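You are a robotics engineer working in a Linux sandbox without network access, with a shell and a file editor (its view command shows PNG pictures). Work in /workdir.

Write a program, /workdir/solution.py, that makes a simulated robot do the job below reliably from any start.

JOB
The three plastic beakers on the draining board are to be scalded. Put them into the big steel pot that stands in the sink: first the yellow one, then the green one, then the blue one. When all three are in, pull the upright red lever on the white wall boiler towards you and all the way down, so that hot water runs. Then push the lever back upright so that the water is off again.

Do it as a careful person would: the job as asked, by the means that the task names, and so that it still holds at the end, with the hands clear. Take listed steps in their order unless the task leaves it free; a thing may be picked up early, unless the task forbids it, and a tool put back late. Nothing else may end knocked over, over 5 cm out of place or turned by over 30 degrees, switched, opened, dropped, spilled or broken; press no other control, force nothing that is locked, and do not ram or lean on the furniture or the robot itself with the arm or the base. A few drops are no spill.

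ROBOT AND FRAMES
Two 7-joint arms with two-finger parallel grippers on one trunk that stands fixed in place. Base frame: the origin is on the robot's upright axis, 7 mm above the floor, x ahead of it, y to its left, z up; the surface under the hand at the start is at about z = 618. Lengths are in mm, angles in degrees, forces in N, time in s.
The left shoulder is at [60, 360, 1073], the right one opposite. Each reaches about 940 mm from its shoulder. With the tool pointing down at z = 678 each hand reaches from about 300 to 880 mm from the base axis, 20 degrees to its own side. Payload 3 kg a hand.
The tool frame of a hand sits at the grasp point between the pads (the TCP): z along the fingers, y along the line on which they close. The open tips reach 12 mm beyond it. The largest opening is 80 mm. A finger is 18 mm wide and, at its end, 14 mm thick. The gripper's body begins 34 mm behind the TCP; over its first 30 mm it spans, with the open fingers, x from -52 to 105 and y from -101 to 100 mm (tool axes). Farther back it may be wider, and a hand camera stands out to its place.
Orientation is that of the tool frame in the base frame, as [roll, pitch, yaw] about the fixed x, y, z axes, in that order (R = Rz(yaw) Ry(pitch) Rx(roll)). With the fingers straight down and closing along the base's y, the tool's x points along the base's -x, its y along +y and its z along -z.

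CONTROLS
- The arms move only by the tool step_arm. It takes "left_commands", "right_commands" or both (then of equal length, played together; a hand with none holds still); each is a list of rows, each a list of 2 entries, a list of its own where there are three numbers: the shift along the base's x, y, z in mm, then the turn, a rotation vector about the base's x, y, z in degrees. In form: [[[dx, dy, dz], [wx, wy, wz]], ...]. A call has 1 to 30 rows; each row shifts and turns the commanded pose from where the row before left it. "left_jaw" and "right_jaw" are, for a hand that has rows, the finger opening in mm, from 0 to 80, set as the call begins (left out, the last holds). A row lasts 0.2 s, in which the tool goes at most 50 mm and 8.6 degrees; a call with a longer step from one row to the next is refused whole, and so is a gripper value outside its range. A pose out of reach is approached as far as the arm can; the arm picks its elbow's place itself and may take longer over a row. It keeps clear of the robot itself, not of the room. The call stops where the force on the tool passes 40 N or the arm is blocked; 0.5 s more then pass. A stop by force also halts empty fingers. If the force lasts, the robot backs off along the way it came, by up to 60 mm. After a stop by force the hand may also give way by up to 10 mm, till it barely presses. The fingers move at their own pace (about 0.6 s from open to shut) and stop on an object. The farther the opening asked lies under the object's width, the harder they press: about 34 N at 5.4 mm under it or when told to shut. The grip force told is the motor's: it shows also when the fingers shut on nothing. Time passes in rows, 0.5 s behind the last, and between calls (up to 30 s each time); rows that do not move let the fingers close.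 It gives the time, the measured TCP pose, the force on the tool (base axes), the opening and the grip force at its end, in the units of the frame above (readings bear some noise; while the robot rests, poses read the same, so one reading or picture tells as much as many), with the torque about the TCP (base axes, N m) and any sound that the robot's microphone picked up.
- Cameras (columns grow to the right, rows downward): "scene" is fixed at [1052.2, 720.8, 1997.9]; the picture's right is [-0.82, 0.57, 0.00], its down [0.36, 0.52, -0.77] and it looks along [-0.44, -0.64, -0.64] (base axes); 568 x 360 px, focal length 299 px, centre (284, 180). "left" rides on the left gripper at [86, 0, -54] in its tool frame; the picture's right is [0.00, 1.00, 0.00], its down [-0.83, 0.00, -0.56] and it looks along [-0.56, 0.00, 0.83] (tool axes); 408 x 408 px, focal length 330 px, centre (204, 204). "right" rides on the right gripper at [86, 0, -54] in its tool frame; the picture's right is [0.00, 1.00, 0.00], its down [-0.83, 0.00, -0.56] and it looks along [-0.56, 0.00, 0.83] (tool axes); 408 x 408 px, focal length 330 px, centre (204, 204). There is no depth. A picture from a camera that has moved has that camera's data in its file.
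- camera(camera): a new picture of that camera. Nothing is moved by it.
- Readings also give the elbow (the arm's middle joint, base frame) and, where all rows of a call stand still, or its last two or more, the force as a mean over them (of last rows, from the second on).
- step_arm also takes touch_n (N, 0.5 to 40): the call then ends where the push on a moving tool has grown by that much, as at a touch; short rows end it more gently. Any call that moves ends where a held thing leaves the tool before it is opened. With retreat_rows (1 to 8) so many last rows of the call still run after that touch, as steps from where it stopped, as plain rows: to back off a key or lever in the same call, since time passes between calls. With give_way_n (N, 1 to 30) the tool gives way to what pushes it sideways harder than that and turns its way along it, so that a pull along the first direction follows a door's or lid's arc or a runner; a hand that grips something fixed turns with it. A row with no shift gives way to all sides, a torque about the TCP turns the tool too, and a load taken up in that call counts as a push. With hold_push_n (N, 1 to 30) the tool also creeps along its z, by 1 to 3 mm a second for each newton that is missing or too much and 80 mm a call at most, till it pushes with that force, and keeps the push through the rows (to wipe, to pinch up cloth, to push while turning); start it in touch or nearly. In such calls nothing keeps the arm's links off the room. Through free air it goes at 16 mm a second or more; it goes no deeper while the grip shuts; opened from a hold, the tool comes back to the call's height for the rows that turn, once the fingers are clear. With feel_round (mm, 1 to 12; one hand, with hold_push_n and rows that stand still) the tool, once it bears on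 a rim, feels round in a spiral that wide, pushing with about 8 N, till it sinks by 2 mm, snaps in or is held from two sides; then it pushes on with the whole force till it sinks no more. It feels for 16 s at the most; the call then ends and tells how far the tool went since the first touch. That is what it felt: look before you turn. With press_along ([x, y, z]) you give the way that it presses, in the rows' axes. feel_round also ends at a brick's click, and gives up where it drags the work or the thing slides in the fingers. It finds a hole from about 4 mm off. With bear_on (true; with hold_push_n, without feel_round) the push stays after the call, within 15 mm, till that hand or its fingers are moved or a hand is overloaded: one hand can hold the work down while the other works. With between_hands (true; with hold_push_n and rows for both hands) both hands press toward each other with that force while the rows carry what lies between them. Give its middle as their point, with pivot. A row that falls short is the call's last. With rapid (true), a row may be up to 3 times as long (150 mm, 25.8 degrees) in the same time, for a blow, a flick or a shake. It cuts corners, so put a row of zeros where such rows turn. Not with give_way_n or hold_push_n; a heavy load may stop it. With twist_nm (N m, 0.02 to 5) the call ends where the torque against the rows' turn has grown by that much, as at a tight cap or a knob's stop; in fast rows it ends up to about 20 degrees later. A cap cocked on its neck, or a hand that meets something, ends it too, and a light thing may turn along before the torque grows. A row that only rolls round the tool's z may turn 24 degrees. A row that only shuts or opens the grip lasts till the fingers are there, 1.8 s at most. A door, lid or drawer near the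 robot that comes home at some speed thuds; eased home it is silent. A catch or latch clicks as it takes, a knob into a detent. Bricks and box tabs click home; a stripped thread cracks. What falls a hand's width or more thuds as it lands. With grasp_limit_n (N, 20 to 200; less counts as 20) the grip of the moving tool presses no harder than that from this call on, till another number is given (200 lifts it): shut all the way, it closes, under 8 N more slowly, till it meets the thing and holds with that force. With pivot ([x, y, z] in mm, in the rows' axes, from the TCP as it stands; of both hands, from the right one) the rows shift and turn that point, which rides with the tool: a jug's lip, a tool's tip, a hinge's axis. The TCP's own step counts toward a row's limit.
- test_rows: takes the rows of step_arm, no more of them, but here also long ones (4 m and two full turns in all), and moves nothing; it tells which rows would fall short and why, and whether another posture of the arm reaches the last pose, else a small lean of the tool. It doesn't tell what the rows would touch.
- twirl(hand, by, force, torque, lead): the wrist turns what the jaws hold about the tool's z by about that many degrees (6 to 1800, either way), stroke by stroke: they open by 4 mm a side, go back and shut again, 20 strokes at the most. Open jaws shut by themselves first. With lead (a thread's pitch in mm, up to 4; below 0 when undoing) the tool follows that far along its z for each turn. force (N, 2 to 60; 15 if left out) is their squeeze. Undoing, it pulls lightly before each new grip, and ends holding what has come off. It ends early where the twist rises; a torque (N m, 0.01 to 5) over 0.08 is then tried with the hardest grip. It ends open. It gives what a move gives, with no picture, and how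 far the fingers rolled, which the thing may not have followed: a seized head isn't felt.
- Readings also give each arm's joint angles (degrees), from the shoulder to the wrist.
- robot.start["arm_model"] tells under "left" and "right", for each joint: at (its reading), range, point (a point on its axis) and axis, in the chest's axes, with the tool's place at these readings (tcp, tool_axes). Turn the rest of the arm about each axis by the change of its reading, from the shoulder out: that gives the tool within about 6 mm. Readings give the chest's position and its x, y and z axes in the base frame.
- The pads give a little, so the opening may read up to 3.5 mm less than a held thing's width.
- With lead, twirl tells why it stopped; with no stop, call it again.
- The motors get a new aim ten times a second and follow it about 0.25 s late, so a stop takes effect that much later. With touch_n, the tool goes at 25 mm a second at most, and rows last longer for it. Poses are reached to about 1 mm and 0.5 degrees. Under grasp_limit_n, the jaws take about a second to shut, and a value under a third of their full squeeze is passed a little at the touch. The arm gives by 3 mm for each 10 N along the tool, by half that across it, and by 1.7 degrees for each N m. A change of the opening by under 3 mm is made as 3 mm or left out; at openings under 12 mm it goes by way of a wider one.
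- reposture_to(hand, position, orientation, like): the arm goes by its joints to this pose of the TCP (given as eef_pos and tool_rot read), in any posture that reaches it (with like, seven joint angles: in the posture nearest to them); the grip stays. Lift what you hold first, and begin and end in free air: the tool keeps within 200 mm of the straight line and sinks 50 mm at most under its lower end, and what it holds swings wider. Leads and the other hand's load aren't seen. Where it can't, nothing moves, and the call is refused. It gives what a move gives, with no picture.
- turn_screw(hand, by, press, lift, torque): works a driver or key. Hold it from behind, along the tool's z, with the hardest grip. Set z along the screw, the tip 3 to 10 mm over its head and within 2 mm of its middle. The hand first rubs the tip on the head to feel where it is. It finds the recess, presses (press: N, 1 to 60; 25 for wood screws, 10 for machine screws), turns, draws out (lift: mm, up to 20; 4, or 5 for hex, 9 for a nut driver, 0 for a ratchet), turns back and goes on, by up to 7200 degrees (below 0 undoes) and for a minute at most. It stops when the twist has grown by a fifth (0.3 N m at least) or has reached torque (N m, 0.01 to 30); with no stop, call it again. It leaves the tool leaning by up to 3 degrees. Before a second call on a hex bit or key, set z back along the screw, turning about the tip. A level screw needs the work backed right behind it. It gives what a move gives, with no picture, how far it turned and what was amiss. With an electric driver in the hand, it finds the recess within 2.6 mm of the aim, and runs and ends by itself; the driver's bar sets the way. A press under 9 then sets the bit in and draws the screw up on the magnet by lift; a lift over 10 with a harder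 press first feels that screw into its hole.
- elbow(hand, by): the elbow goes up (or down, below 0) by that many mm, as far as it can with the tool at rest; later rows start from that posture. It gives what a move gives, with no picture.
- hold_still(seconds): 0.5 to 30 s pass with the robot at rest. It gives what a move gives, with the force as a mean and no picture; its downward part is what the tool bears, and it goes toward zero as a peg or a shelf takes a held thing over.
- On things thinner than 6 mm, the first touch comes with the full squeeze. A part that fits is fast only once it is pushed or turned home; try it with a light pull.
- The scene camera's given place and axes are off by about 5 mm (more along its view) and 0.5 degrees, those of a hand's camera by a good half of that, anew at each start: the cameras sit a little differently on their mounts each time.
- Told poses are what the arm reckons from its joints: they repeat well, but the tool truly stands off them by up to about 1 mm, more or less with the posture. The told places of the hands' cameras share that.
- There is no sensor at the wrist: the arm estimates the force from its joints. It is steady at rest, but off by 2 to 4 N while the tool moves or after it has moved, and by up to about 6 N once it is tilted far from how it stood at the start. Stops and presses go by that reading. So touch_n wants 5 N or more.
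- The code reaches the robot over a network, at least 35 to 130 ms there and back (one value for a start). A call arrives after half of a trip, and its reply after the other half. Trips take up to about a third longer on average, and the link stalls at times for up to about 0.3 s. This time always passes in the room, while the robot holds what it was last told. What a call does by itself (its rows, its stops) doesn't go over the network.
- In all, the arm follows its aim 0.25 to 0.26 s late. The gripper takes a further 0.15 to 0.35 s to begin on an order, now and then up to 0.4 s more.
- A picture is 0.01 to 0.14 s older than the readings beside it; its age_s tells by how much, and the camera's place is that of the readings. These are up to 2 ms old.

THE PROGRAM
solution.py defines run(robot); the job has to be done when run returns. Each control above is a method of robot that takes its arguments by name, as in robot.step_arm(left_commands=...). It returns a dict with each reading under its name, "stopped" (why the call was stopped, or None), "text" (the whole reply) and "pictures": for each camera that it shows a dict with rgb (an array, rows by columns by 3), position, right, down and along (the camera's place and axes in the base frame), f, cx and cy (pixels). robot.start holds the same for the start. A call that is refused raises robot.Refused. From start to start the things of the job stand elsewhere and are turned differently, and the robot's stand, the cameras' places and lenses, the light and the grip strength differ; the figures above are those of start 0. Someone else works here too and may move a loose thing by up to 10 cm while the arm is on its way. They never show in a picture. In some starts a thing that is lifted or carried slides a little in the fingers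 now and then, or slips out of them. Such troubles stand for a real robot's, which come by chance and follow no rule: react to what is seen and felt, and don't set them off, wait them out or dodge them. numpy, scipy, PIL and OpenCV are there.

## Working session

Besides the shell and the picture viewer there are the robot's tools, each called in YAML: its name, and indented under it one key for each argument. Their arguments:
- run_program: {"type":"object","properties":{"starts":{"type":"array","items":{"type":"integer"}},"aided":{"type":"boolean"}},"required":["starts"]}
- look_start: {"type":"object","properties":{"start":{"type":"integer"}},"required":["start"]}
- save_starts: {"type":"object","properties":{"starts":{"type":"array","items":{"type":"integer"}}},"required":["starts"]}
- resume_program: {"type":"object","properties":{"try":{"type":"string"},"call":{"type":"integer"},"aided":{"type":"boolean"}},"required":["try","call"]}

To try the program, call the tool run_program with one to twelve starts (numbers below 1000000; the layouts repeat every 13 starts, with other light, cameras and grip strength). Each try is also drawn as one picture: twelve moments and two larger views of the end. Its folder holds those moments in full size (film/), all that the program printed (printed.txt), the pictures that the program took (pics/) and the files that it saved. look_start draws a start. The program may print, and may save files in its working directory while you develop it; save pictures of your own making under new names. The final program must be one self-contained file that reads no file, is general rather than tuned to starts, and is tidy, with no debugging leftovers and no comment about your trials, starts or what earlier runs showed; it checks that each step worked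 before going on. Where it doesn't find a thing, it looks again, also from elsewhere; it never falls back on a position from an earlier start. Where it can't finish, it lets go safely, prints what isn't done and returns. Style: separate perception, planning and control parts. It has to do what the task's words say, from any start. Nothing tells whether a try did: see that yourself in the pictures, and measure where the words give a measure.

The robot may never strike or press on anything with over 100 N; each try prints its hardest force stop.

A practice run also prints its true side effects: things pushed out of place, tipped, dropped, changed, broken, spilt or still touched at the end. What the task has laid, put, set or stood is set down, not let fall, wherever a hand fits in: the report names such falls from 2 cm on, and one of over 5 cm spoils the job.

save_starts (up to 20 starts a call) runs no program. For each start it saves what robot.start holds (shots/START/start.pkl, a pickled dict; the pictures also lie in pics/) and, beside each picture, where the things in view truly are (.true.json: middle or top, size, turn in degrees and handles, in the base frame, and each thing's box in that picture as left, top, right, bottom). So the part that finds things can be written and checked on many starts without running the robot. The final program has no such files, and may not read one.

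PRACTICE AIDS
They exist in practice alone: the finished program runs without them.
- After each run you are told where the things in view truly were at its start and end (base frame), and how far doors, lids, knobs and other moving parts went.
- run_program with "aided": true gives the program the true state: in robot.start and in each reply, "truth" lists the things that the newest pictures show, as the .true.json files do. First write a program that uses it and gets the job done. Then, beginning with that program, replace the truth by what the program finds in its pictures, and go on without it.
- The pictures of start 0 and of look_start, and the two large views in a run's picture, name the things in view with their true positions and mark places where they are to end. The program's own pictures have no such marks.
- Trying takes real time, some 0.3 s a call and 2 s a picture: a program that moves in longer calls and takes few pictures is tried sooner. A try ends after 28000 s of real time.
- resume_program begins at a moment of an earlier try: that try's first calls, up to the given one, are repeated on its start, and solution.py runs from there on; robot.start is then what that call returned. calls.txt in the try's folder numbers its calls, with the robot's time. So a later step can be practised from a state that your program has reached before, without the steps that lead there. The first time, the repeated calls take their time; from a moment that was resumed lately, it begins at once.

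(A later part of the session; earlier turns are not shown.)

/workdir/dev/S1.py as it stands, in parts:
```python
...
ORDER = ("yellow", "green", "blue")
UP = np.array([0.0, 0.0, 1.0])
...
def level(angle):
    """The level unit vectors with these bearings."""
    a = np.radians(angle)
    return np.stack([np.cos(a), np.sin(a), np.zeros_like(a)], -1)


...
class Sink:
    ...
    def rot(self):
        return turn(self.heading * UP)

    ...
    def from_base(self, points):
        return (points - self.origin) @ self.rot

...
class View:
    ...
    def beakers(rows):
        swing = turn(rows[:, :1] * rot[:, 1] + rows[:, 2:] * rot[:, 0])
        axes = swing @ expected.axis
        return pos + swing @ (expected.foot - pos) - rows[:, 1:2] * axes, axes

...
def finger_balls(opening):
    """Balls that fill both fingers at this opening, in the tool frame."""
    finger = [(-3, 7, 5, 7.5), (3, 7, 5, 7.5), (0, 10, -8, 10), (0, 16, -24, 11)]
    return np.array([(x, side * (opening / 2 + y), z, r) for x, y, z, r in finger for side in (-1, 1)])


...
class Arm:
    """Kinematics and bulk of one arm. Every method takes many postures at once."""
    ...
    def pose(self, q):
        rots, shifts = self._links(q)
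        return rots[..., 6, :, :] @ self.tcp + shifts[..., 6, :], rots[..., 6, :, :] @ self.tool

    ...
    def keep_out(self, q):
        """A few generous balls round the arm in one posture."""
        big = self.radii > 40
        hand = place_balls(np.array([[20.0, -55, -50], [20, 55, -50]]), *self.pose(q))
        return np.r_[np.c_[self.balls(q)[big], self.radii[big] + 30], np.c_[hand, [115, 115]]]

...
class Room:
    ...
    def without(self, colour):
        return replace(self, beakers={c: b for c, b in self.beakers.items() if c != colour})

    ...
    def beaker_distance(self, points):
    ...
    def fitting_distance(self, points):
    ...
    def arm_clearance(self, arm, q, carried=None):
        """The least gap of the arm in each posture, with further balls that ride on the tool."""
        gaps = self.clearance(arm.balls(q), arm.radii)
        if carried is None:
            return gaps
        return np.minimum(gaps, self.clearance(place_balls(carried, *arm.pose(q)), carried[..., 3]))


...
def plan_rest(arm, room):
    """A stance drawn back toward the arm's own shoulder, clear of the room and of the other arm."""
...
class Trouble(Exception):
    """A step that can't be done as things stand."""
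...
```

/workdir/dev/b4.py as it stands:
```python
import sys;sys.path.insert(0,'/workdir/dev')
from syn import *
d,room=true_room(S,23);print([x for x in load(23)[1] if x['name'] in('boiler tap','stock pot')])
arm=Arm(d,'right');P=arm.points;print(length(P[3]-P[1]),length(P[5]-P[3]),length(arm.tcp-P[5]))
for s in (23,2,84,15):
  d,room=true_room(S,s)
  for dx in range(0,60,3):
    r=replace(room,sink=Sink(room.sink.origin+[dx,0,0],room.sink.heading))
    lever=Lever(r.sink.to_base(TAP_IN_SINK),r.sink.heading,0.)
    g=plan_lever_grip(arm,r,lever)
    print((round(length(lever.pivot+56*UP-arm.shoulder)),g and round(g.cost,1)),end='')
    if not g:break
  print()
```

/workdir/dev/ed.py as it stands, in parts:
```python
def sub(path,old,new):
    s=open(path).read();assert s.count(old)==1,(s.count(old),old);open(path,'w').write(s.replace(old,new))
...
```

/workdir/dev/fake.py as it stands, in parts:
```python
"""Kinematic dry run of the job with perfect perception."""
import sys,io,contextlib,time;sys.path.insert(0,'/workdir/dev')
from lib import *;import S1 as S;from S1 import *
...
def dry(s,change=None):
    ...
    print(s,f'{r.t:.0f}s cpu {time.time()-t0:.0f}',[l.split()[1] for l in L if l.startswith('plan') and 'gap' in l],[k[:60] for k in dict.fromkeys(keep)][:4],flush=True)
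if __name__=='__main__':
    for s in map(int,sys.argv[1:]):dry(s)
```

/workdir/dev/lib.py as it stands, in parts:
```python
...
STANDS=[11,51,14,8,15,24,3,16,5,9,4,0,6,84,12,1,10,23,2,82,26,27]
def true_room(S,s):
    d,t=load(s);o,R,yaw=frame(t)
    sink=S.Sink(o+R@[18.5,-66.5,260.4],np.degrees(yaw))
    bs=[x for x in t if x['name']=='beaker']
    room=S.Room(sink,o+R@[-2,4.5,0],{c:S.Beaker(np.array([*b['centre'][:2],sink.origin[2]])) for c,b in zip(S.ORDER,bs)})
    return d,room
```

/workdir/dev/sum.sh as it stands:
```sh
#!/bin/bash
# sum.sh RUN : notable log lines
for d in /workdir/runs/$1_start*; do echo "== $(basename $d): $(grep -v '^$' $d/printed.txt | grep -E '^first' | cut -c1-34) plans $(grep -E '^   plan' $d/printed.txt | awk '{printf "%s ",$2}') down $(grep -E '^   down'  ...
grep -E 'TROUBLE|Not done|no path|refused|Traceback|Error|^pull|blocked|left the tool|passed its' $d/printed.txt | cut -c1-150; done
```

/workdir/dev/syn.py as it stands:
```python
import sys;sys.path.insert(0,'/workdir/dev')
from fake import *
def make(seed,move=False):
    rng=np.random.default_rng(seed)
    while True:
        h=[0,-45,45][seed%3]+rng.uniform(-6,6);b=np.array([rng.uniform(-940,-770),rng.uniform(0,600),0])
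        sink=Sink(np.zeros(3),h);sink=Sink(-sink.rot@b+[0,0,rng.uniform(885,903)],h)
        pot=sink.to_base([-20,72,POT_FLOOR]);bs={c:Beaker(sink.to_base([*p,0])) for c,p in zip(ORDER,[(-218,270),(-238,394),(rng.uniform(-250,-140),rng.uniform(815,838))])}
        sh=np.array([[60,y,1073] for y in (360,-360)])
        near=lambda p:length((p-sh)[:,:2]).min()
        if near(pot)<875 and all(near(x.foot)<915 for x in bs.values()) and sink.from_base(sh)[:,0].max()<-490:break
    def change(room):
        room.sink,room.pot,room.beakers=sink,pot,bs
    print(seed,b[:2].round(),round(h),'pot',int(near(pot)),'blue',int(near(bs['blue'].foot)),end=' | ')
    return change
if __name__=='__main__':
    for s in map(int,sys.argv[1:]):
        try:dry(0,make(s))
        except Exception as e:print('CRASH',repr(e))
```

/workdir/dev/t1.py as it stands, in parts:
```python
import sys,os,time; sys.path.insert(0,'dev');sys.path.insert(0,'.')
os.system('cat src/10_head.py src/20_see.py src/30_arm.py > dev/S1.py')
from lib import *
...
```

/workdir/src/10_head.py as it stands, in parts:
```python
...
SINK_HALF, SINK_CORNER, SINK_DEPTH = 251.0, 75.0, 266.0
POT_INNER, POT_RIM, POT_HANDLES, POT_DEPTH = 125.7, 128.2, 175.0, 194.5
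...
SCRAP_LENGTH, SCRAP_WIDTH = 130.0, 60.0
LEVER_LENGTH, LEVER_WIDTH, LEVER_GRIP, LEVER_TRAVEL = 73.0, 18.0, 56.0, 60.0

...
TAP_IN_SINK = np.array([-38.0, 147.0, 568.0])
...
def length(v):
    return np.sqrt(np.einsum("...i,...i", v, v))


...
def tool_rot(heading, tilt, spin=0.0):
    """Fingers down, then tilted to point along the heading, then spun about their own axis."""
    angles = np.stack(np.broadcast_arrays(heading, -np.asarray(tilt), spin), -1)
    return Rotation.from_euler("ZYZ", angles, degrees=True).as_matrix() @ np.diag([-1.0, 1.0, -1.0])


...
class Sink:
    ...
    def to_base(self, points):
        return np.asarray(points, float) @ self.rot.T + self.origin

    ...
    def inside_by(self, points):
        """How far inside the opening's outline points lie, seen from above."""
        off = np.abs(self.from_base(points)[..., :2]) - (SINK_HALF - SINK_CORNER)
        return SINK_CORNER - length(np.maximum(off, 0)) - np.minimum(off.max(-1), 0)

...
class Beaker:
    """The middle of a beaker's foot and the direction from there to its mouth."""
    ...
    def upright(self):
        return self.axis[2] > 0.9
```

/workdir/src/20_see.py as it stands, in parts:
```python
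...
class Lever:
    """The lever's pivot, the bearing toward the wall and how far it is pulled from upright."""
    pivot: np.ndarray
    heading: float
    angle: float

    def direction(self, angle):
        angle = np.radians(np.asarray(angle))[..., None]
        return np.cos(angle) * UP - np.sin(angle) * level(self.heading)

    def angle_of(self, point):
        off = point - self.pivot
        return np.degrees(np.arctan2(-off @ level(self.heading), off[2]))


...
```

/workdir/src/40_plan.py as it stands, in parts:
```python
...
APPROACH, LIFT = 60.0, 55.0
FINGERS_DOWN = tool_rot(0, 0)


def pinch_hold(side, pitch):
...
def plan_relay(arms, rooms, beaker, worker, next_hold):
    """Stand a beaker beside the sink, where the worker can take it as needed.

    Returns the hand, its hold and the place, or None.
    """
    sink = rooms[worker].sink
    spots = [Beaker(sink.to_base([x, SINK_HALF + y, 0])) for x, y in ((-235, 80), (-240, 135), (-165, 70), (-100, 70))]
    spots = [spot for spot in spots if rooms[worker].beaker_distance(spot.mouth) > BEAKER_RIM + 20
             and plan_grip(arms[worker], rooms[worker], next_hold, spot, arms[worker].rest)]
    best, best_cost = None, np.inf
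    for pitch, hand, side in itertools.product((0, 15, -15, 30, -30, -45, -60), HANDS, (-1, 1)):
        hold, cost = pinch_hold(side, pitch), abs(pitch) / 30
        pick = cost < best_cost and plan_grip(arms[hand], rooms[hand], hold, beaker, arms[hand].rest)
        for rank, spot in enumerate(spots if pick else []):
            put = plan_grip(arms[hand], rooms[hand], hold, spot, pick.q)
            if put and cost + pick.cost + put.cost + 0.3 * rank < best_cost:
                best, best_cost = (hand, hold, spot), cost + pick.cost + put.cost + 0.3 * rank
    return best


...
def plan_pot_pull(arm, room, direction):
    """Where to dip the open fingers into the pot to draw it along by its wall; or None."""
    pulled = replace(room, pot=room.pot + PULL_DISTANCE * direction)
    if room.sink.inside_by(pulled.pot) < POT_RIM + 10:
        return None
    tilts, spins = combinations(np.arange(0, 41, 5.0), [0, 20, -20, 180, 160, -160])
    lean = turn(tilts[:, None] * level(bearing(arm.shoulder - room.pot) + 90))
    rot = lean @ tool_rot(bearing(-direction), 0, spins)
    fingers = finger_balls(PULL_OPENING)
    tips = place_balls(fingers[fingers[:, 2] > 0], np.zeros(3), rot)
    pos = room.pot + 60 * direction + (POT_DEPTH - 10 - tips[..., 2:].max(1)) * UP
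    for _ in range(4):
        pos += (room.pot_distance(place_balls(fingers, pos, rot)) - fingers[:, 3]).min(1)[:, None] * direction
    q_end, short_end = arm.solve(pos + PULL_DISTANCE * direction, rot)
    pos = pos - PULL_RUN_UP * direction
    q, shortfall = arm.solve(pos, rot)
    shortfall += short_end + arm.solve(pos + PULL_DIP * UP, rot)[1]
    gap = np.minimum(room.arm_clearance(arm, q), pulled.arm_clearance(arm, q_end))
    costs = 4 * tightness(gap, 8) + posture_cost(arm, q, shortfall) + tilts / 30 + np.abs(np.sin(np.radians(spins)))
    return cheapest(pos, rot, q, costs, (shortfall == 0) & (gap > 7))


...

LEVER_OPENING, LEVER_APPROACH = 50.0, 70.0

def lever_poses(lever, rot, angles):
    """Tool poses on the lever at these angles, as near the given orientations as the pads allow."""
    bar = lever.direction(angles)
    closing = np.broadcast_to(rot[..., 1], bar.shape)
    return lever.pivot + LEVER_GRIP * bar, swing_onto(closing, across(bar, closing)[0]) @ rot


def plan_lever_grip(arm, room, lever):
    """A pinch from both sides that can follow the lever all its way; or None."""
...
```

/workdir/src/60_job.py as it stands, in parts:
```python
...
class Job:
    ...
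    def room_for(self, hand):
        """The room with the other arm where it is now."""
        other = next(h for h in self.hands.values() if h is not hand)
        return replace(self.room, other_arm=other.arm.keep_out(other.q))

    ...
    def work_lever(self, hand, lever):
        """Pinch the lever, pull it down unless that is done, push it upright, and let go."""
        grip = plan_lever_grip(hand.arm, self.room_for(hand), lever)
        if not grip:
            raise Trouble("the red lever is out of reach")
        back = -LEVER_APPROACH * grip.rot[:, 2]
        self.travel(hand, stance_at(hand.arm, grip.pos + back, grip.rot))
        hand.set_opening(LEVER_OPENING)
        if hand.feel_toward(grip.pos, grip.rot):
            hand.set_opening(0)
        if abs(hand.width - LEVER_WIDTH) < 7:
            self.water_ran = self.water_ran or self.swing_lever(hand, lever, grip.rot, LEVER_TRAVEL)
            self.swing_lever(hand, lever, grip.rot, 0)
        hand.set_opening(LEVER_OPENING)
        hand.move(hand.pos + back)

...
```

```bash
cd /workdir && python - <<'E'
import sys;sys.path.insert(0,'dev')
from ed import *
f='src/40_plan.py'
sub(f,"""    spots = [Beaker(sink.to_base([x, SINK_HALF + y, 0])) for x, y in ((-235, 80), (-240, 135), (-165, 70), (-100, 70))]
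""","""    spots = [Beaker(sink.to_base([x, SINK_HALF + y, 0])) for x, y in RELAY_SPOTS]
""")
sub(f,"""FINGERS_DOWN = tool_rot(0, 0)
""","""FINGERS_DOWN = tool_rot(0, 0)
RELAY_SPOTS = (-235, 80), (-240, 135), (-165, 70), (-100, 70), (-248, 22)     # toward the wall, beside the sink
""")
sub(f,"return lever.pivot + LEVER_GRIP * bar","return lever.pivot + lever.grip * bar")
sub(f,"    if room.sink.inside_by(pulled.pot) < POT_RIM + 10:\n","    off_tap = length((room.sink.to_base(TAP_IN_SINK) - pulled.pot)[:2])\n    if room.sink.inside_by(pulled.pot) < POT_RIM + 10 or off_tap > POT_INNER - 15:\n")
f='src/10_head.py'
sub(f,"LEVER_LENGTH, LEVER_WIDTH, LEVER_GRIP, LEVER_TRAVEL = 73.0, 18.0, 56.0, 60.0","LEVER_LENGTH, LEVER_WIDTH, LEVER_TRAVEL = 73.0, 18.0, 60.0")
f='src/20_see.py'
sub(f,'''    """The lever's pivot, the bearing toward the wall and how far it is pulled from upright."""
    pivot: np.ndarray
    heading: float
    angle: float
''','''    """The lever's pivot, the bearing toward the wall and how far it is pulled from upright."""
    pivot: np.ndarray
    heading: float
    angle: float
    grip: float = 56.0          # how far from the pivot it is taken
''')
f='src/60_job.py'
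sub(f,"""        grip = plan_lever_grip(hand.arm, self.room_for(hand), lever)
        if not grip:
            raise Trouble("the red lever is out of reach")
""","""        grip = plan_lever_grip(hand.arm, self.room_for(hand), lever)
        if not grip:
            lever = replace(lever, grip=LEVER_SHORT_GRIP)
            grip = plan_lever_grip(hand.arm, self.room_for(hand), lever)
        if not grip:
            raise Trouble("the red lever is out of reach")
""")
sub('src/40_plan.py',"LEVER_OPENING, LEVER_APPROACH = 50.0, 70.0","LEVER_OPENING, LEVER_APPROACH, LEVER_SHORT_GRIP = 50.0, 70.0, 42.0")
E
dev/build.sh; python dev/b4.py | tail -4 | cut -c1-300; python dev/syn.py 30 39;  grep -E "relay|plan" /tmp/dry.log | cut -c1-150
```

```text
1813 solution.py
(934, 1.0)(936, 1.4)(939, None)
(924, 0.5)(927, 0.7)(929, 0.8)(932, 0.9)(934, 1.1)(937, 1.6)(940, None)
(913, 0.3)(916, 0.3)(918, 0.4)(921, 0.4)(923, 0.5)(926, 0.6)(929, 0.7)(931, 0.9)(934, 1.2)(936, 1.8)(939, None)
(757, 0.1)(758, 0.1)(760, 0.1)(762, 0.1)(764, 0.1)(765, 0.1)(767, 0.1)(769, 0.1)(771, 0.1)(772, 0.1)(774, 0.1)(776, 0.1)(778, 0.1)(780, 0.1)(782, 0.1)(783, 0.1)(785, 0.1)(787, 0.1)(789, 0.1)(791, 0.1)
30 [-867.   55.] -3 pot 852 blue 783 | 0 384s cpu 25 ['1.1', '0.8', '0.4'] ['pull 0 0.11 [  0.   0. -57.]', 'Not done, as the red lever is out of reach: turning the wate']
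39 [-848.   82.] 0 pot 844 blue 718 | 0 463s cpu 26 ['0.9', '0.6', '0.3'] ['pull 0 0.11 [  0.   0. -57.]']
plan 5.7 [40.2  6.4 57.   8.1 -3.6  7.3  1.  21.1]
plan 0.9 [53.   9.8 78.6  2.5 -4.1 -4.6  1.  13.5]
plan 0.9 [51.5  5.2 75.3  1.6 -3.3 -6.5  1.  12.1] gap [16.5] [ 23.7  79.    0.2  46.5  12.1  39.4 -60.2]
plan 0.6 [-21.2  50.3 170.1   3.3  -0.7  -3.9   1.    1.6]
relay left Beaker(foot=array([-0. , 24.3, 91.7]), axis=array([ 0. ,  0.1, -1. ])) [-235.  331.    0.]
plan 0.6 [-20.3  50.  165.8   2.5  -0.3  -4.3   1.    1.8] gap [12.9] [  25.2   75.6    0.2   49.2    8.1   52.5 -145.4]
plan 0.3 [ -14.3  -47.8 -146.2    0.9    1.6   -6.8   -1.     2.3]
relay left Beaker(foot=array([ -0. , -24.3,  91.7]), axis=array([ 0. , -0.1, -1. ])) [-235.  331.    0.]
plan 0.3 [ -14.1  -48.1 -146.     0.8    1.6   -6.8   -1.     1.7] gap [12.5] [  24.7   75.    -0.2   48.4   -3.8   59.2 -187.4]
```

```bash
cd /workdir && cat > dev/mv.py <<'E'
import sys;sys.path.insert(0,'/workdir/dev')
from fake import *
def go(seed):
    rng=np.random.default_rng(seed);s=STANDS[seed%len(STANDS)];c=ORDER[seed%3]
    def change(room):
        while True:
            f=room.beakers[c].foot+rng.uniform(50,100)*level(rng.uniform(0,360));o=room.without(c)
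            if room.sink.inside_by(f)<-27 and room.sink.from_base(f)[0]>-266 and o.beaker_distance(f+100*UP)>40 and o.fitting_distance(f+100*UP)>40:break
        print(seed,c,room.sink.from_base(f)[:2].round(),end=' | ');room.beakers[c]=Beaker(f)
    try:dry(s,change)
    except Exception as e:print('CRASH',repr(e))
if __name__=='__main__':
  for s in map(int,sys.argv[1:]):go(s)
E
export OMP_NUM_THREADS=1 OPENBLAS_NUM_THREADS=1; (python dev/mv.py $(seq 0 2 53) > /tmp/a.txt & python dev/mv.py $(seq 1 2 53) > /tmp/b.txt; wait); cat /tmp/a.txt /tmp/b.txt | sort -n | grep -v -E "'0\.[0-9]'\] \[\]$"| cut -c1-250
```

```text
17 blue [-85. 908.] | 23 372s cpu 23 ['0.9', '0.4', '0.2'] ['pull 0 0.24 [  0.   0. -57.]', 'MISS right [4.9] [[ 9.3 47.8 -7.4 25.8 -0.2 14.6  5.7]]', 'MISS right [4.3] [[ 9.6 46.4 -7.7 28.4 -0.1 13.4  5.7]]', 'MISS right [6.2] [[ 9.6 46.7 -7.7 28.  
18 yellow [-159.  296.] | 2 360s cpu 19 ['1.8', '1.0', '0.5'] ['MISS right [6.] [[14.2 42.6 -9.4 28.6 -0.4 27.2  6.8]]', 'MISS right [6.1] [[14.2 42.6 -9.5 28.6 -0.3 27.2  6.8]]', 'MISS right [6.1] [[14.3 42.6 -9.6 28.7 -0.1 27.2  6.7]]']
19 green [-179.  371.] | 82 299s cpu 29 ['6.1', '2.8', '1.4'] ['pull 32 1.69 [  0.   0. -57.]']
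21 yellow [-129.  315.] | 27 341s cpu 21 ['0.6', '0.4', '0.2'] ['pull 0 2.26 [  0.   0. -57.]']
39 yellow [-206.  326.] | 23 362s cpu 24 ['0.9', '0.4', '0.2'] ['pull 0 0.24 [  0.   0. -57.]', 'MISS right [4.9] [[ 9.3 47.8 -7.4 25.8 -0.2 14.6  5.7]]', 'MISS right [4.3] [[ 9.6 46.4 -7.7 28.4 -0.1 13.4  5.7]]', 'MISS right [6.2] [[ 9.6 46.7 -7.7 2
40 green [-145.  421.] | 2 323s cpu 18 ['1.8', '1.0', '0.5'] ['MISS right [6.] [[14.2 42.6 -9.4 28.6 -0.4 27.2  6.8]]', 'MISS right [6.1] [[14.2 42.6 -9.5 28.6 -0.3 27.2  6.8]]', 'MISS right [6.1] [[14.3 42.6 -9.6 28.7 -0.1 27.2  6.7]]']
41 blue [-214.  737.] | 82 328s cpu 33 ['12.2', '5.1', '1.2'] ['pull 32 1.69 [  0.   0. -57.]']
```

run_program:
  starts: [104,105,106,107,108,109,110,111,112,113]

```text
start 104: the program ran to its end; ended at 335 s after 166 calls; force stops 0; side effects: none; picture: runs/034_start104/film.png
truly, at the start (base frame, mm): beaker middle [612.0, -166.0, 944.0], turned -1.0 degrees; stock pot top [809.0, -373.0, 633.0], turned -1.0 degrees; beaker middle [594.0, -41.0, 944.0], turned -1.0 degrees; beaker middle [608.0, 387.0, 944.0], turned -73.0 degrees; boiler tap middle [790.0, -292.0, 1486.0], turned to 0.0 degrees (shut 0.0, open 60.0); boiler power key middle [870.0, -356.0, 1456.0], slid to -0.0 (shut 0.0, open 2.0); pot sink mixer spout middle [981.0, -321.0, 1269.0], turned to -18.0 degrees (shut -80.0, open 80.0); wiper paper roll middle [861.0, 285.0, 996.0], turned -1.0 degrees
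truly, at the end (base frame, mm): beaker middle [776.0, -317.0, 681.0], turned -12.0 degrees; beaker middle [778.0, -406.0, 684.0], turned -43.0 degrees; beaker middle [860.0, -377.0, 684.0], turned -156.0 degrees; boiler tap middle [790.0, -292.0, 1486.0], turned to 0.0 degrees (shut 0.0, open 60.0)
truly, parts that move: boiler tap turns from 0 (shut) to 60 (open) degrees: 0 at the start, 0 to 60 on the way, 0 at the end; boiler power key slides from 0 (shut) to 2 (open) mm: -0 at the start, -0 to -0 on the way, -0 at the end; pot sink mixer spout turns from -80 (shut) to 80 (open) degrees: -18 at the start, -18 to -18 on the way, -18 at the end; pot sink hot tap turns from 0 (shut) to 120 (open) degrees: 0 at the start, 0 to 0 on the way, 0 at the end; pot sink cold tap turns from 0 (shut) to 120 (open) degrees: 0 at the start, 0 to 0 on the way, 0 at the end; carton flap turns from 0 (shut) to 170 (open) degrees: 4 at the start, 4 to 16 on the way, 16 at the end; carton flap turns from 0 (shut) to 170 (open) degrees: 16 at the start, 16 to 16 on the way, 16 at the end; carton flap turns from 0 (shut) to 170 (open) degrees: 6 at the start, 6 to 6 on the way, 6 at the end

start 105: the program ran to its end; ended at 325 s after 156 calls; force stops 0; side effects: none; picture: runs/034_start105/film.png
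truly, at the start (base frame, mm): beaker middle [608.0, 324.0, 937.0], turned 49.0 degrees; stock pot top [893.0, 340.0, 626.0], turned 49.0 degrees; beaker middle [501.0, 391.0, 937.0], turned 49.0 degrees; beaker middle [231.0, 739.0, 937.0], turned -134.0 degrees; boiler tap middle [819.0, 378.0, 1479.0], turned to 0.0 degrees (shut 0.0, open 60.0); boiler power key middle [920.0, 398.0, 1449.0], slid to -0.0 (shut 0.0, open 2.0); paper scrap middle [559.0, 460.0, 900.0], its own corners [[620.0, 499.0, 902.0], [580.0, 523.0, 906.0], [509.0, 418.0, 898.0], [544.0, 417.0, 887.0]], 48% lying open; pot sink mixer spout middle [965.0, 505.0, 1262.0], turned to -18.0 degrees (shut -80.0, open 80.0)
truly, at the end (base frame, mm): beaker middle [901.0, 346.0, 677.0], turned 3.0 degrees; beaker middle [819.0, 377.0, 675.0], turned 16.0 degrees; beaker middle [851.0, 273.0, 676.0], turned -155.0 degrees; boiler tap middle [819.0, 378.0, 1479.0], turned to 0.0 degrees (shut 0.0, open 60.0); torn paper towel middle [373.0, 572.0, 894.0], its own corners [[422.0, 389.0, 895.0], [562.0, 545.0, 889.0], [326.0, 752.0, 915.0], [185.0, 598.0, 889.0]], 100% lying open; paper scrap middle [572.0, 470.0, 898.0], its own corners [[632.0, 487.0, 903.0], [580.0, 530.0, 911.0], [511.0, 453.0, 908.0], [538.0, 435.0, 887.0]], 29% lying open
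truly, parts that move: boiler tap turns from 0 (shut) to 60 (open) degrees: 0 at the start, 0 to 60 on the way, 0 at the end; boiler power key slides from 0 (shut) to 2 (open) mm: -0 at the start, -0 to -0 on the way, -0 at the end; pot sink mixer spout turns from -80 (shut) to 80 (open) degrees: -18 at the start, -18 to -18 on the way, -18 at the end; pot sink hot tap turns from 0 (shut) to 120 (open) degrees: 0 at the start, 0 to 0 on the way, 0 at the end; carton flap turns from 0 (shut) to 170 (open) degrees: 4 at the start, 4 to 4 on the way, 4 at the end; pot sink cold tap turns from 0 (shut) to 120 (open) degrees: 0 at the start, 0 to 0 on the way, 0 at the end; carton flap turns from 0 (shut) to 170 (open) degrees: 12 at the start, 12 to 12 on the way, 12 at the end; carton flap turns from 0 (shut) to 170 (open) degrees: 16 at the start, 16 to 16 on the way, 16 at the end

start 106: the program ran to its end; ended at 281 s after 125 calls; force stops 0; side effects: none; picture: runs/034_start106/film.png
truly, at the start (base frame, mm): beaker middle [665.0, -106.0, 943.0], turned 6.0 degrees; stock pot top [885.0, -287.0, 633.0], turned 6.0 degrees; beaker middle [631.0, 16.0, 944.0], turned 6.0 degrees; beaker middle [579.0, 433.0, 943.0], turned -177.0 degrees; boiler tap middle [857.0, -209.0, 1485.0], turned to 0.0 degrees (shut 0.0, open 60.0); wiper paper roll middle [856.0, 372.0, 996.0], turned 6.0 degrees; torn paper towel middle [660.0, 235.0, 900.0], its own corners [[572.0, 68.0, 901.0], [781.0, 88.0, 895.0], [747.0, 399.0, 921.0], [539.0, 382.0, 896.0]], 100% lying open
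truly, at the end (base frame, mm): beaker middle [925.0, -314.0, 684.0], turned -20.0 degrees; stock pot top [885.0, -287.0, 633.0], turned 6.0 degrees; beaker middle [900.0, -234.0, 681.0], turned -34.0 degrees; beaker middle [579.0, 433.0, 943.0], turned -177.0 degrees; boiler tap middle [857.0, -209.0, 1485.0], turned to 0.0 degrees (shut 0.0, open 60.0)
truly, parts that move: boiler tap turns from 0 (shut) to 60 (open) degrees: 0 at the start, 0 to 0 on the way, 0 at the end; pot sink mixer spout turns from -80 (shut) to 80 (open) degrees: -18 at the start, -18 to -18 on the way, -18 at the end; pot sink cold tap turns from 0 (shut) to 120 (open) degrees: 0 at the start, 0 to 0 on the way, 0 at the end; carton flap turns from 0 (shut) to 170 (open) degrees: 12 at the start, 12 to 12 on the way, 12 at the end

start 107: the program ran to its end; ended at 375 s after 185 calls; force stops 0; side effects: none; picture: runs/034_start107/film.png
truly, at the start (base frame, mm): beaker middle [569.0, 88.0, 937.0], turned -4.0 degrees; stock pot top [752.0, -130.0, 627.0], turned -4.0 degrees; beaker middle [558.0, 214.0, 938.0], turned -4.0 degrees; beaker middle [662.0, 651.0, 937.0], turned 20.0 degrees; boiler tap middle [739.0, -48.0, 1479.0], turned to 0.0 degrees (shut 0.0, open 60.0); torn paper towel middle [626.0, 424.0, 894.0], its own corners [[509.0, 276.0, 895.0], [718.0, 258.0, 889.0], [742.0, 570.0, 915.0], [534.0, 591.0, 890.0]], 100% lying open; paper scrap middle [649.0, 209.0, 900.0], its own corners [[716.0, 183.0, 902.0], [711.0, 229.0, 906.0], [585.0, 224.0, 898.0], [605.0, 195.0, 887.0]], 48% lying open; wiper paper roll middle [845.0, 523.0, 990.0], turned -4.0 degrees; pot sink mixer spout middle [928.0, -89.0, 1262.0], turned to -18.0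 degrees (shut -80.0, open 80.0); pot sink cold tap middle [952.0, -197.0, 1128.0], turned to 0.0 degrees (shut 0.0, open 120.0)
truly, at the end (base frame, mm): beaker middle [692.0, -143.0, 677.0], turned 12.0 degrees; beaker middle [774.0, -169.0, 678.0], turned -73.0 degrees; beaker middle [749.0, -69.0, 675.0], turned -71.0 degrees; boiler tap middle [739.0, -48.0, 1479.0], turned to 0.0 degrees (shut 0.0, open 60.0)
truly, parts that move: boiler tap turns from 0 (shut) to 60 (open) degrees: 0 at the start, 0 to 60 on the way, 0 at the end; pot sink mixer spout turns from -80 (shut) to 80 (open) degrees: -18 at the start, -18 to -18 on the way, -18 at the end; pot sink cold tap turns from 0 (shut) to 120 (open) degrees: 0 at the start, 0 to 0 on the way, 0 at the end; pot sink hot tap turns from 0 (shut) to 120 (open) degrees: 0 at the start, 0 to 0 on the way, 0 at the end; carton flap turns from 0 (shut) to 170 (open) degrees: 4 at the start, 4 to 28 on the way, 4 at the end; carton flap turns from 0 (shut) to 170 (open) degrees: 4 at the start, 4 to 4 on the way, 4 at the end; carton flap turns from 0 (shut) to 170 (open) degrees: 12 at the start, 12 to 12 on the way, 12 at the end; carton flap turns from 0 (shut) to 170 (open) degrees: 16 at the start, 16 to 16 on the way, 16 at the end

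start 108: the program ran to its end; ended at 320 s after 164 calls; force stops 0; side effects: none; picture: runs/034_start108/film.png
truly, at the start (base frame, mm): beaker middle [583.0, -128.0, 937.0], turned -2.0 degrees; stock pot top [776.0, -337.0, 627.0], turned -2.0 degrees; beaker middle [566.0, -3.0, 937.0], turned -2.0 degrees; beaker middle [662.0, 415.0, 937.0], turned -171.0 degrees; boiler tap middle [759.0, -256.0, 1479.0], turned to 0.0 degrees (shut 0.0, open 60.0); pot sink mixer spout middle [949.0, -289.0, 1262.0], turned to -18.0 degrees (shut -80.0, open 80.0); wiper paper roll middle [838.0, 320.0, 990.0], turned -2.0 degrees; torn paper towel middle [625.0, 211.0, 894.0], its own corners [[515.0, 57.0, 895.0], [724.0, 49.0, 889.0], [733.0, 362.0, 915.0], [525.0, 373.0, 889.0]], 100% lying open; pot sink cold tap middle [979.0, -395.0, 1128.0], turned to 0.0 degrees (shut 0.0, open 120.0)
truly, at the end (base frame, mm): beaker middle [715.0, -336.0, 676.0], turned 29.0 degrees; beaker middle [789.0, -282.0, 675.0], turned -50.0 degrees; beaker middle [836.0, -368.0, 678.0], turned 118.0 degrees; boiler tap middle [759.0, -256.0, 1479.0], turned to 0.0 degrees (shut 0.0, open 60.0)
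truly, parts that move: boiler tap turns from 0 (shut) to 60 (open) degrees: 0 at the start, 0 to 60 on the way, 0 at the end; pot sink mixer spout turns from -80 (shut) to 80 (open) degrees: -18 at the start, -18 to -18 on the way, -18 at the end; pot sink cold tap turns from 0 (shut) to 120 (open) degrees: 0 at the start, 0 to 0 on the way, 0 at the end; pot sink hot tap turns from 0 (shut) to 120 (open) degrees: 0 at the start, 0 to 0 on the way, 0 at the end; carton flap turns from 0 (shut) to 170 (open) degrees: 4 at the start, 4 to 28 on the way, 4 at the end; carton flap turns from 0 (shut) to 170 (open) degrees: 4 at the start, 4 to 4 on the way, 4 at the end; carton flap turns from 0 (shut) to 170 (open) degrees: 12 at the start, 12 to 12 on the way, 12 at the end; boiler stop valve turns from 0 (shut) to 90 (open) degrees: 90 at the start, 90 to 90 on the way, 90 at the end

start 109: the program ran to its end; ended at 332 s after 165 calls; force stops 0; side effects: none; picture: runs/034_start109/film.png
truly, at the start (base frame, mm): beaker middle [620.0, -210.0, 952.0], turned -3.0 degrees; stock pot top [808.0, -425.0, 641.0], turned -3.0 degrees; beaker middle [608.0, -84.0, 952.0], turned -4.0 degrees; beaker middle [712.0, 333.0, 952.0], turned 169.0 degrees; boiler tap middle [793.0, -343.0, 1494.0], turned to 0.0 degrees (shut 0.0, open 60.0); boiler power key middle [870.0, -411.0, 1464.0], slid to -0.0 (shut 0.0, open 2.0); pot sink mixer spout middle [982.0, -381.0, 1277.0], turned to -18.0 degrees (shut -80.0, open 80.0)
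truly, at the end (base frame, mm): beaker middle [750.0, -434.0, 691.0], turned 39.0 degrees; beaker middle [832.0, -462.0, 693.0], turned -21.0 degrees; beaker middle [839.0, -368.0, 689.0], turned 93.0 degrees; boiler tap middle [793.0, -343.0, 1494.0], turned to 0.0 degrees (shut 0.0, open 60.0)
truly, parts that move: boiler tap turns from 0 (shut) to 60 (open) degrees: 0 at the start, 0 to 60 on the way, 0 at the end; boiler power key slides from 0 (shut) to 2 (open) mm: -0 at the start, -0 to -0 on the way, -0 at the end; pot sink mixer spout turns from -80 (shut) to 80 (open) degrees: -18 at the start, -18 to -18 on the way, -18 at the end; pot sink hot tap turns from 0 (shut) to 120 (open) degrees: 0 at the start, 0 to 0 on the way, 0 at the end; pot sink cold tap turns from 0 (shut) to 120 (open) degrees: 0 at the start, 0 to 0 on the way, 0 at the end; carton flap turns from 0 (shut) to 170 (open) degrees: 4 at the start, 4 to 4 on the way, 4 at the end; carton flap turns from 0 (shut) to 170 (open) degrees: 4 at the start, 4 to 4 on the way, 4 at the end; carton flap turns from 0 (shut) to 170 (open) degrees: 12 at the start, 12 to 12 on the way, 12 at the end

start 110: the program ran to its end; ended at 352 s after 171 calls; force stops 0; side effects: none; picture: runs/034_start110/film.png
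truly, at the start (base frame, mm): beaker middle [571.0, -29.0, 937.0], turned 0.0 degrees; stock pot top [770.0, -232.0, 626.0], turned 0.0 degrees; beaker middle [550.0, 96.0, 937.0], turned 0.0 degrees; beaker middle [645.0, 521.0, 937.0], turned -2.0 degrees; boiler tap middle [751.0, -152.0, 1479.0], turned to 0.0 degrees (shut 0.0, open 60.0); boiler power key middle [832.0, -215.0, 1449.0], slid to -0.0 (shut 0.0, open 2.0); wiper paper roll middle [812.0, 426.0, 990.0], turned 0.0 degrees; pot sink mixer spout middle [942.0, -178.0, 1262.0], turned to -18.0 degrees (shut -80.0, open 80.0); torn paper towel middle [602.0, 311.0, 894.0], its own corners [[497.0, 154.0, 895.0], [707.0, 152.0, 889.0], [706.0, 465.0, 915.0], [498.0, 470.0, 889.0]], 100% lying open; pot sink cold tap middle [975.0, -283.0, 1128.0], turned to 0.0 degrees (shut 0.0, open 120.0)
truly, at the end (base frame, mm): beaker middle [790.0, -288.0, 679.0], turned -85.0 degrees; beaker middle [723.0, -227.0, 676.0], turned -21.0 degrees; beaker middle [821.0, -202.0, 676.0], turned -81.0 degrees; boiler tap middle [751.0, -152.0, 1479.0], turned to 0.0 degrees (shut 0.0, open 60.0)
truly, parts that move: boiler tap turns from 0 (shut) to 60 (open) degrees: 0 at the start, 0 to 60 on the way, 0 at the end; boiler power key slides from 0 (shut) to 2 (open) mm: -0 at the start, -0 to -0 on the way, -0 at the end; pot sink mixer spout turns from -80 (shut) to 80 (open) degrees: -18 at the start, -18 to -18 on the way, -18 at the end; pot sink cold tap turns from 0 (shut) to 120 (open) degrees: 0 at the start, 0 to 0 on the way, 0 at the end; pot sink hot tap turns from 0 (shut) to 120 (open) degrees: 0 at the start, 0 to 0 on the way, 0 at the end; carton flap turns from 0 (shut) to 170 (open)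 degrees: 4 at the start, 4 to 4 on the way, 4 at the end; carton flap turns from 0 (shut) to 170 (open) degrees: 4 at the start, 4 to 4 on the way, 4 at the end; carton flap turns from 0 (shut) to 170 (open) degrees: 12 at the start, 12 to 12 on the way, 12 at the end

start 111: the program ran to its end; ended at 325 s after 162 calls; force stops 0; side effects: none; picture: runs/034_start111/film.png
truly, at the start (base frame, mm): beaker middle [595.0, -170.0, 944.0], turned -1.0 degrees; stock pot top [791.0, -377.0, 634.0], turned -1.0 degrees; beaker middle [578.0, -45.0, 945.0], turned -1.0 degrees; beaker middle [649.0, 396.0, 944.0], turned 16.0 degrees; boiler tap middle [773.0, -296.0, 1486.0], turned to 0.0 degrees (shut 0.0, open 60.0); pot sink mixer spout middle [964.0, -326.0, 1269.0], turned to -18.0 degrees (shut -80.0, open 80.0); wiper paper roll middle [846.0, 281.0, 997.0], turned -1.0 degrees
truly, at the end (base frame, mm): beaker middle [730.0, -407.0, 684.0], turned 20.0 degrees; beaker middle [773.0, -327.0, 682.0], turned -37.0 degrees; beaker middle [819.0, -412.0, 685.0], turned -45.0 degrees; boiler tap middle [773.0, -296.0, 1486.0], turned to 0.0 degrees (shut 0.0, open 60.0)
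truly, parts that move: boiler tap turns from 0 (shut) to 60 (open) degrees: 0 at the start, 0 to 60 on the way, 0 at the end; pot sink mixer spout turns from -80 (shut) to 80 (open) degrees: -18 at the start, -18 to -18 on the way, -18 at the end; pot sink hot tap turns from 0 (shut) to 120 (open) degrees: 0 at the start, 0 to 0 on the way, 0 at the end; pot sink cold tap turns from 0 (shut) to 120 (open) degrees: 0 at the start, 0 to 0 on the way, 0 at the end; carton flap turns from 0 (shut) to 170 (open) degrees: 4 at the start, 4 to 28 on the way, 4 at the end; carton flap turns from 0 (shut) to 170 (open) degrees: 4 at the start, 4 to 4 on the way, 4 at the end; carton flap turns from 0 (shut) to 170 (open) degrees: 12 at the start, 12 to 12 on the way, 12 at the end; boiler stop valve turns from 0 (shut) to 90 (open) degrees: 90 at the start, 90 to 90 on the way, 90 at the end

start 112: the program ran to its end; ended at 310 s after 150 calls; force stops 0; side effects: none; picture: runs/034_start112/film.png
truly, at the start (base frame, mm): beaker middle [283.0, -548.0, 938.0], turned -40.0 degrees; stock pot top [303.0, -832.0, 628.0], turned -40.0 degrees; beaker middle [348.0, -440.0, 939.0], turned -40.0 degrees; beaker middle [679.0, -149.0, 938.0], turned -157.0 degrees; boiler tap middle [340.0, -758.0, 1480.0], turned to 0.0 degrees (shut 0.0, open 60.0); wiper paper roll middle [762.0, -358.0, 991.0], turned -40.0 degrees; torn paper towel middle [527.0, -309.0, 895.0], its own corners [[345.0, -361.0, 896.0], [503.0, -498.0, 890.0], [706.0, -259.0, 917.0], [550.0, -121.0, 891.0]], 100% lying open; carton flap middle [860.0, -554.0, 1070.0], turned to 10.0 degrees (shut 0.0, open 170.0); carton flap middle [899.0, -501.0, 1078.0], turned to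 28.0 degrees (shut 0.0, open 170.0); carton flap middle [807.0, -625.0, 1073.0], turned to 6.0 degrees (shut 0.0, open 170.0); carton flap middle [764.0, -671.0, 1078.0], turned to 16.0 degrees (shut 0.0, open 170.0)
truly, at the end (base frame, mm): beaker middle [323.0, -888.0, 679.0], turned 128.0 degrees; beaker middle [252.0, -826.0, 679.0], turned -23.0 degrees; beaker middle [327.0, -778.0, 676.0], turned 59.0 degrees; boiler tap middle [340.0, -758.0, 1480.0], turned to 0.0 degrees (shut 0.0, open 60.0); paper scrap middle [427.0, -512.0, 897.0], its own corners [[425.0, -576.0, 895.0], [486.0, -534.0, 892.0], [384.0, -461.0, 899.0], [393.0, -483.0, 889.0]], 40% lying open; boiler power key middle [361.0, -859.0, 1450.0], slid to -0.0 (shut 0.0, open 2.0); pot sink mixer spout middle [469.0, -902.0, 1263.0], turned to -18.0 degrees (shut -80.0, open 80.0)
truly, parts that move: boiler tap turns from 0 (shut) to 60 (open) degrees: 0 at the start, 0 to 60 on the way, 0 at the end; carton flap turns from 0 (shut) to 170 (open) degrees: 10 at the start, 10 to 10 on the way, 10 at the end; carton flap turns from 0 (shut) to 170 (open) degrees: 28 at the start, 28 to 28 on the way, 28 at the end; carton flap turns from 0 (shut) to 170 (open) degrees: 6 at the start, 6 to 6 on the way, 6 at the end; carton flap turns from 0 (shut) to 170 (open) degrees: 16 at the start, 16 to 16 on the way, 16 at the end; boiler power key slides from 0 (shut) to 2 (open) mm: -0 at the start, -0 to -0 on the way, -0 at the end; pot sink mixer spout turns from -80 (shut) to 80 (open) degrees: -18 at the start, -18 to -18 on the way, -18 at the end; pot sink hot tap turns from 0 (shut) to 120 (open) degrees: 0 at the start, 0 to 0 on the way, 0 at the end

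start 113: the program ran to its end; ended at 365 s after 182 calls; force stops 0; side effects: none; picture: runs/034_start113/film.png
truly, at the start (base frame, mm): beaker middle [611.0, -118.0, 942.0], turned -3.0 degrees; stock pot top [798.0, -333.0, 632.0], turned -3.0 degrees; beaker middle [598.0, 8.0, 942.0], turned -4.0 degrees; beaker middle [673.0, 438.0, 942.0], turned 79.0 degrees; boiler tap middle [783.0, -251.0, 1484.0], turned to 0.0 degrees (shut 0.0, open 60.0); pot sink mixer spout middle [973.0, -289.0, 1267.0], turned to -18.0 degrees (shut -80.0, open 80.0); wiper paper roll middle [879.0, 322.0, 995.0], turned -3.0 degrees; torn paper towel middle [663.0, 219.0, 899.0], its own corners [[548.0, 69.0, 900.0], [757.0, 54.0, 894.0], [776.0, 367.0, 920.0], [568.0, 384.0, 894.0]], 100% lying open
truly, at the end (base frame, mm): beaker middle [804.0, -268.0, 679.0], turned -37.0 degrees; beaker middle [747.0, -337.0, 682.0], turned -49.0 degrees; beaker middle [849.0, -342.0, 682.0], turned 14.0 degrees; boiler tap middle [783.0, -251.0, 1484.0], turned to 0.0 degrees (shut 0.0, open 60.0)
truly, parts that move: boiler tap turns from 0 (shut) to 60 (open) degrees: 0 at the start, 0 to 60 on the way, 0 at the end; pot sink mixer spout turns from -80 (shut) to 80 (open) degrees: -18 at the start, -18 to -18 on the way, -18 at the end; pot sink hot tap turns from 0 (shut) to 120 (open) degrees: 0 at the start, 0 to 0 on the way, 0 at the end; pot sink cold tap turns from 0 (shut) to 120 (open) degrees: 0 at the start, 0 to 0 on the way, 0 at the end; carton flap turns from 0 (shut) to 170 (open) degrees: 4 at the start, 4 to 28 on the way, 4 at the end; carton flap turns from 0 (shut) to 170 (open) degrees: 4 at the start, 4 to 4 on the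 way, 4 at the end; carton flap turns from 0 (shut) to 170 (open) degrees: 12 at the start, 12 to 12 on the way, 12 at the end; boiler stop valve turns from 0 (shut) to 90 (open) degrees: 90 at the start, 90 to 90 on the way, 90 at the end
```

```bash
cd /workdir && dev/sum.sh 034; for d in runs/034_*; do echo $(basename $d) $(grep -E "^   hold" $d/printed.txt | sed 's/\].*//' | awk '{printf "%s ",$NF}') "| shifts" $(grep again $d/printed.txt | sed 's/.*shift//' | tr -d '[]' | awk '{d=sqrt($1*$1+$2*$2); if(d>8) printf "%d ",d}'); done
```

```text
== 034_start104: first right [ 806.2 -364.5  637.1] plans 0.4 0.2 0.1  down -4.2 -0.5 -1.9 0.7 
== 034_start105: first left [882.  348.  627.6] Sin plans 0.8 0.5 0.2  down 1.7 -1.4 -0.3 
pull 32 1.22 [  0.   0. -57.]
== 034_start106: first right [ 881.2 -282.5  631.1] plans 1.8 1.1  down 0.9 -3.1 
   no path left [-12.2   4.7  12.1 104.4   3.2  70.7  95.5] [ -12.    19.3    0.    94.9    1.4   70.5 -164.8]
TROUBLE there is no clear way for the arm
   no path left [-12.3   4.6  12.1 104.8   3.2  70.3  95.2] [ -12.    19.3    0.    95.     1.5   70.5 -164.4]
TROUBLE there is no clear way for the arm
   no path left [-12.2   4.7  12.2 104.6   3.3  70.3  95.3] [ -11.9   19.4    0.    94.9    1.4   70.6 -165.1]
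TROUBLE there is no clear way for the arm
   no path left [-17.5   5.   17.5 104.4   2.7  70.3  95.7] [ -12.3   19.1    0.    95.2    1.5   70.4 -163.6]
TROUBLE there is no clear way for the arm
   no path left [-14.5   5.   14.5 104.4   3.1  70.6  95.6] [ -12.    19.3    0.    95.     1.4   70.5 -164.7]
TROUBLE there is no clear way for the arm
   no path left [-12.1   4.9  12.1 104.4   3.3  70.3  95.4] [ -12.1   19.2    0.    95.1    1.5   70.5 -164.1]
TROUBLE there is no clear way for the arm
Not done, as there is no clear way for the arm: putting the blue beaker into the pot; checking the pot; turning the water on and off
== 034_start107: first right [ 755.3 -122.2  623.1] plans 0.4 0.2 0.1  down 0.3 1.9 -2.1 -1.3 
== 034_start108: first right [ 769.4 -330.2  632. ] plans 0.4 0.2 0.1  down 0.8 4.4 -0.2 1.5 
== 034_start109: first right [ 803.4 -415.4  644.5] plans 0.4 0.2 0.2  down -0.5 1.9 2.1 3.2 
== 034_start110: first right [ 767.4 -224.6  629.4] plans 0.4 0.2 0.1  down 1.1 -2.9 -1.9 -0.4 
== 034_start111: first right [ 787.4 -369.1  625.9] plans 0.5 0.2 0.1  down 1.5 -1.3 -1.4 -1.1 
== 034_start112: first right [ 324.2 -823.5  636.6] plans 0.5 0.2 0.1  down 2.5 0.5 -1. 
== 034_start113: first right [ 799.4 -329.   627.5] plans 0.4 0.3 0.1  down -2.9 0.3 -1.7 -0.2 
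034_start104 4.5 1.7 1.5 2.1 | shifts
034_start105 -2.2 -0.2 -1.2 | shifts
034_start106 -0.2 2.6 | shifts
034_start107 1. 0.6 2.6 0.9 | shifts 11
034_start108 -0.1 -6.3 0.9 0.5 | shifts
034_start109 2.1 0.5 -0.1 -4.4 | shifts
034_start110 0.5 4.5 3.4 0.8 | shifts
034_start111 -1.7 0.5 1.5 3.6 | shifts
034_start112 0.5 2.1 1.4 | shifts
034_start113 2.9 -0.1 3.5 2.7 | shifts
```

```bash
cd /workdir && grep -v '^$' runs/034_start106/printed.txt | sed -n '/found blue/,$p' | head -12 | cut -c1-200; grep -E "^(first|survey)" runs/034_start106/printed.txt; cat > dev/b5.py <<'E'
import sys;sys.path.insert(0,'/workdir/dev')
from lib import *;import S1 as S;from S1 import *
d,room=true_room(S,2);arm=Arm(d,'left');r=Arm(d,'right')
room.beakers={'blue':room.beakers['blue']}
room=replace(room,other_arm=r.keep_out(plan_rest(r,room).q))
q=np.radians([ -12. ,   19.3,    0. ,   94.9,    1.4,   70.5, -164.8]);pos,rot=arm.pose(q);print(pos,rot[:,2],room.beakers,room.sink)
print(room.arm_clearance(arm,q[None]),room.arm_clearance(arm,q[None],finger_balls(80)))
E
python dev/b5.py
```

```text
found blue [577.2 433.  942.8] True
plan 0.5 [-40.5 -29.4 173.5   1.5   1.   -0.5  -1.   -4.5]
   again [579.5 432.6 942.8] shift [ 2.3 -0.3  0. ]
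   paper 21.06 0.46
   no path left [-12.2   4.7  12.1 104.4   3.2  70.7  95.5] [ -12.    19.3    0.    94.9    1.4   70.5 -164.8]
   elbow [ -9.3 -36.1  -6.9 118.1  -3.8  97.8   4.3] want [-20.2 -35.7  -0.  118.1   0.3  97.6  -0.5] got [-19.3 -35.7  -0.6 118.1  -0.1  97.7   0. ] [ 0.2  0.1 -0.2]
TROUBLE there is no clear way for the arm
   elbow [-14.5 -30.4   5.6 135.8   2.9  70.8  -2.3] want [ -7.7 -30.3   0.  135.8  -0.2  70.8   0.4] got [ -7.9 -30.2   0.2 135.8  -0.1  70.6   0.5] [ 0.5 -0.4  0. ]
found blue [577.1 433.1 942.8] True
plan 0.5 [-40.5 -29.4 173.5   1.5   1.   -0.5  -1.   -4.5]
   again [579.4 432.4 942.8] shift [ 2.3 -0.6  0. ]
   paper 21.52 0.41
first right [ 881.2 -282.5  631.1] Sink(origin=array([ 909.4, -353.6,  891.6]), heading=6.0466830541680565) {'yellow': array([ 663.8, -109.4,  891.6]), 'green': array([631.9,  33.1, 891.6]), 'blue': array([578.7, 433. , 891.6])}
survey [ 882.2 -283.1  632. ] Sink(origin=array([ 913. , -351.4,  892.5]), heading=6.638739935294887)
[ 683.8  488.4 1048.6] [-0.1 -0.  -1. ] {'blue': Beaker(foot=array([579. , 433. , 891.6]), axis=array([0., 0., 1.]))} Sink(origin=array([ 910.5, -351.1,  891.6]), heading=6.125909469564185)
[4.1] [4.1]
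```

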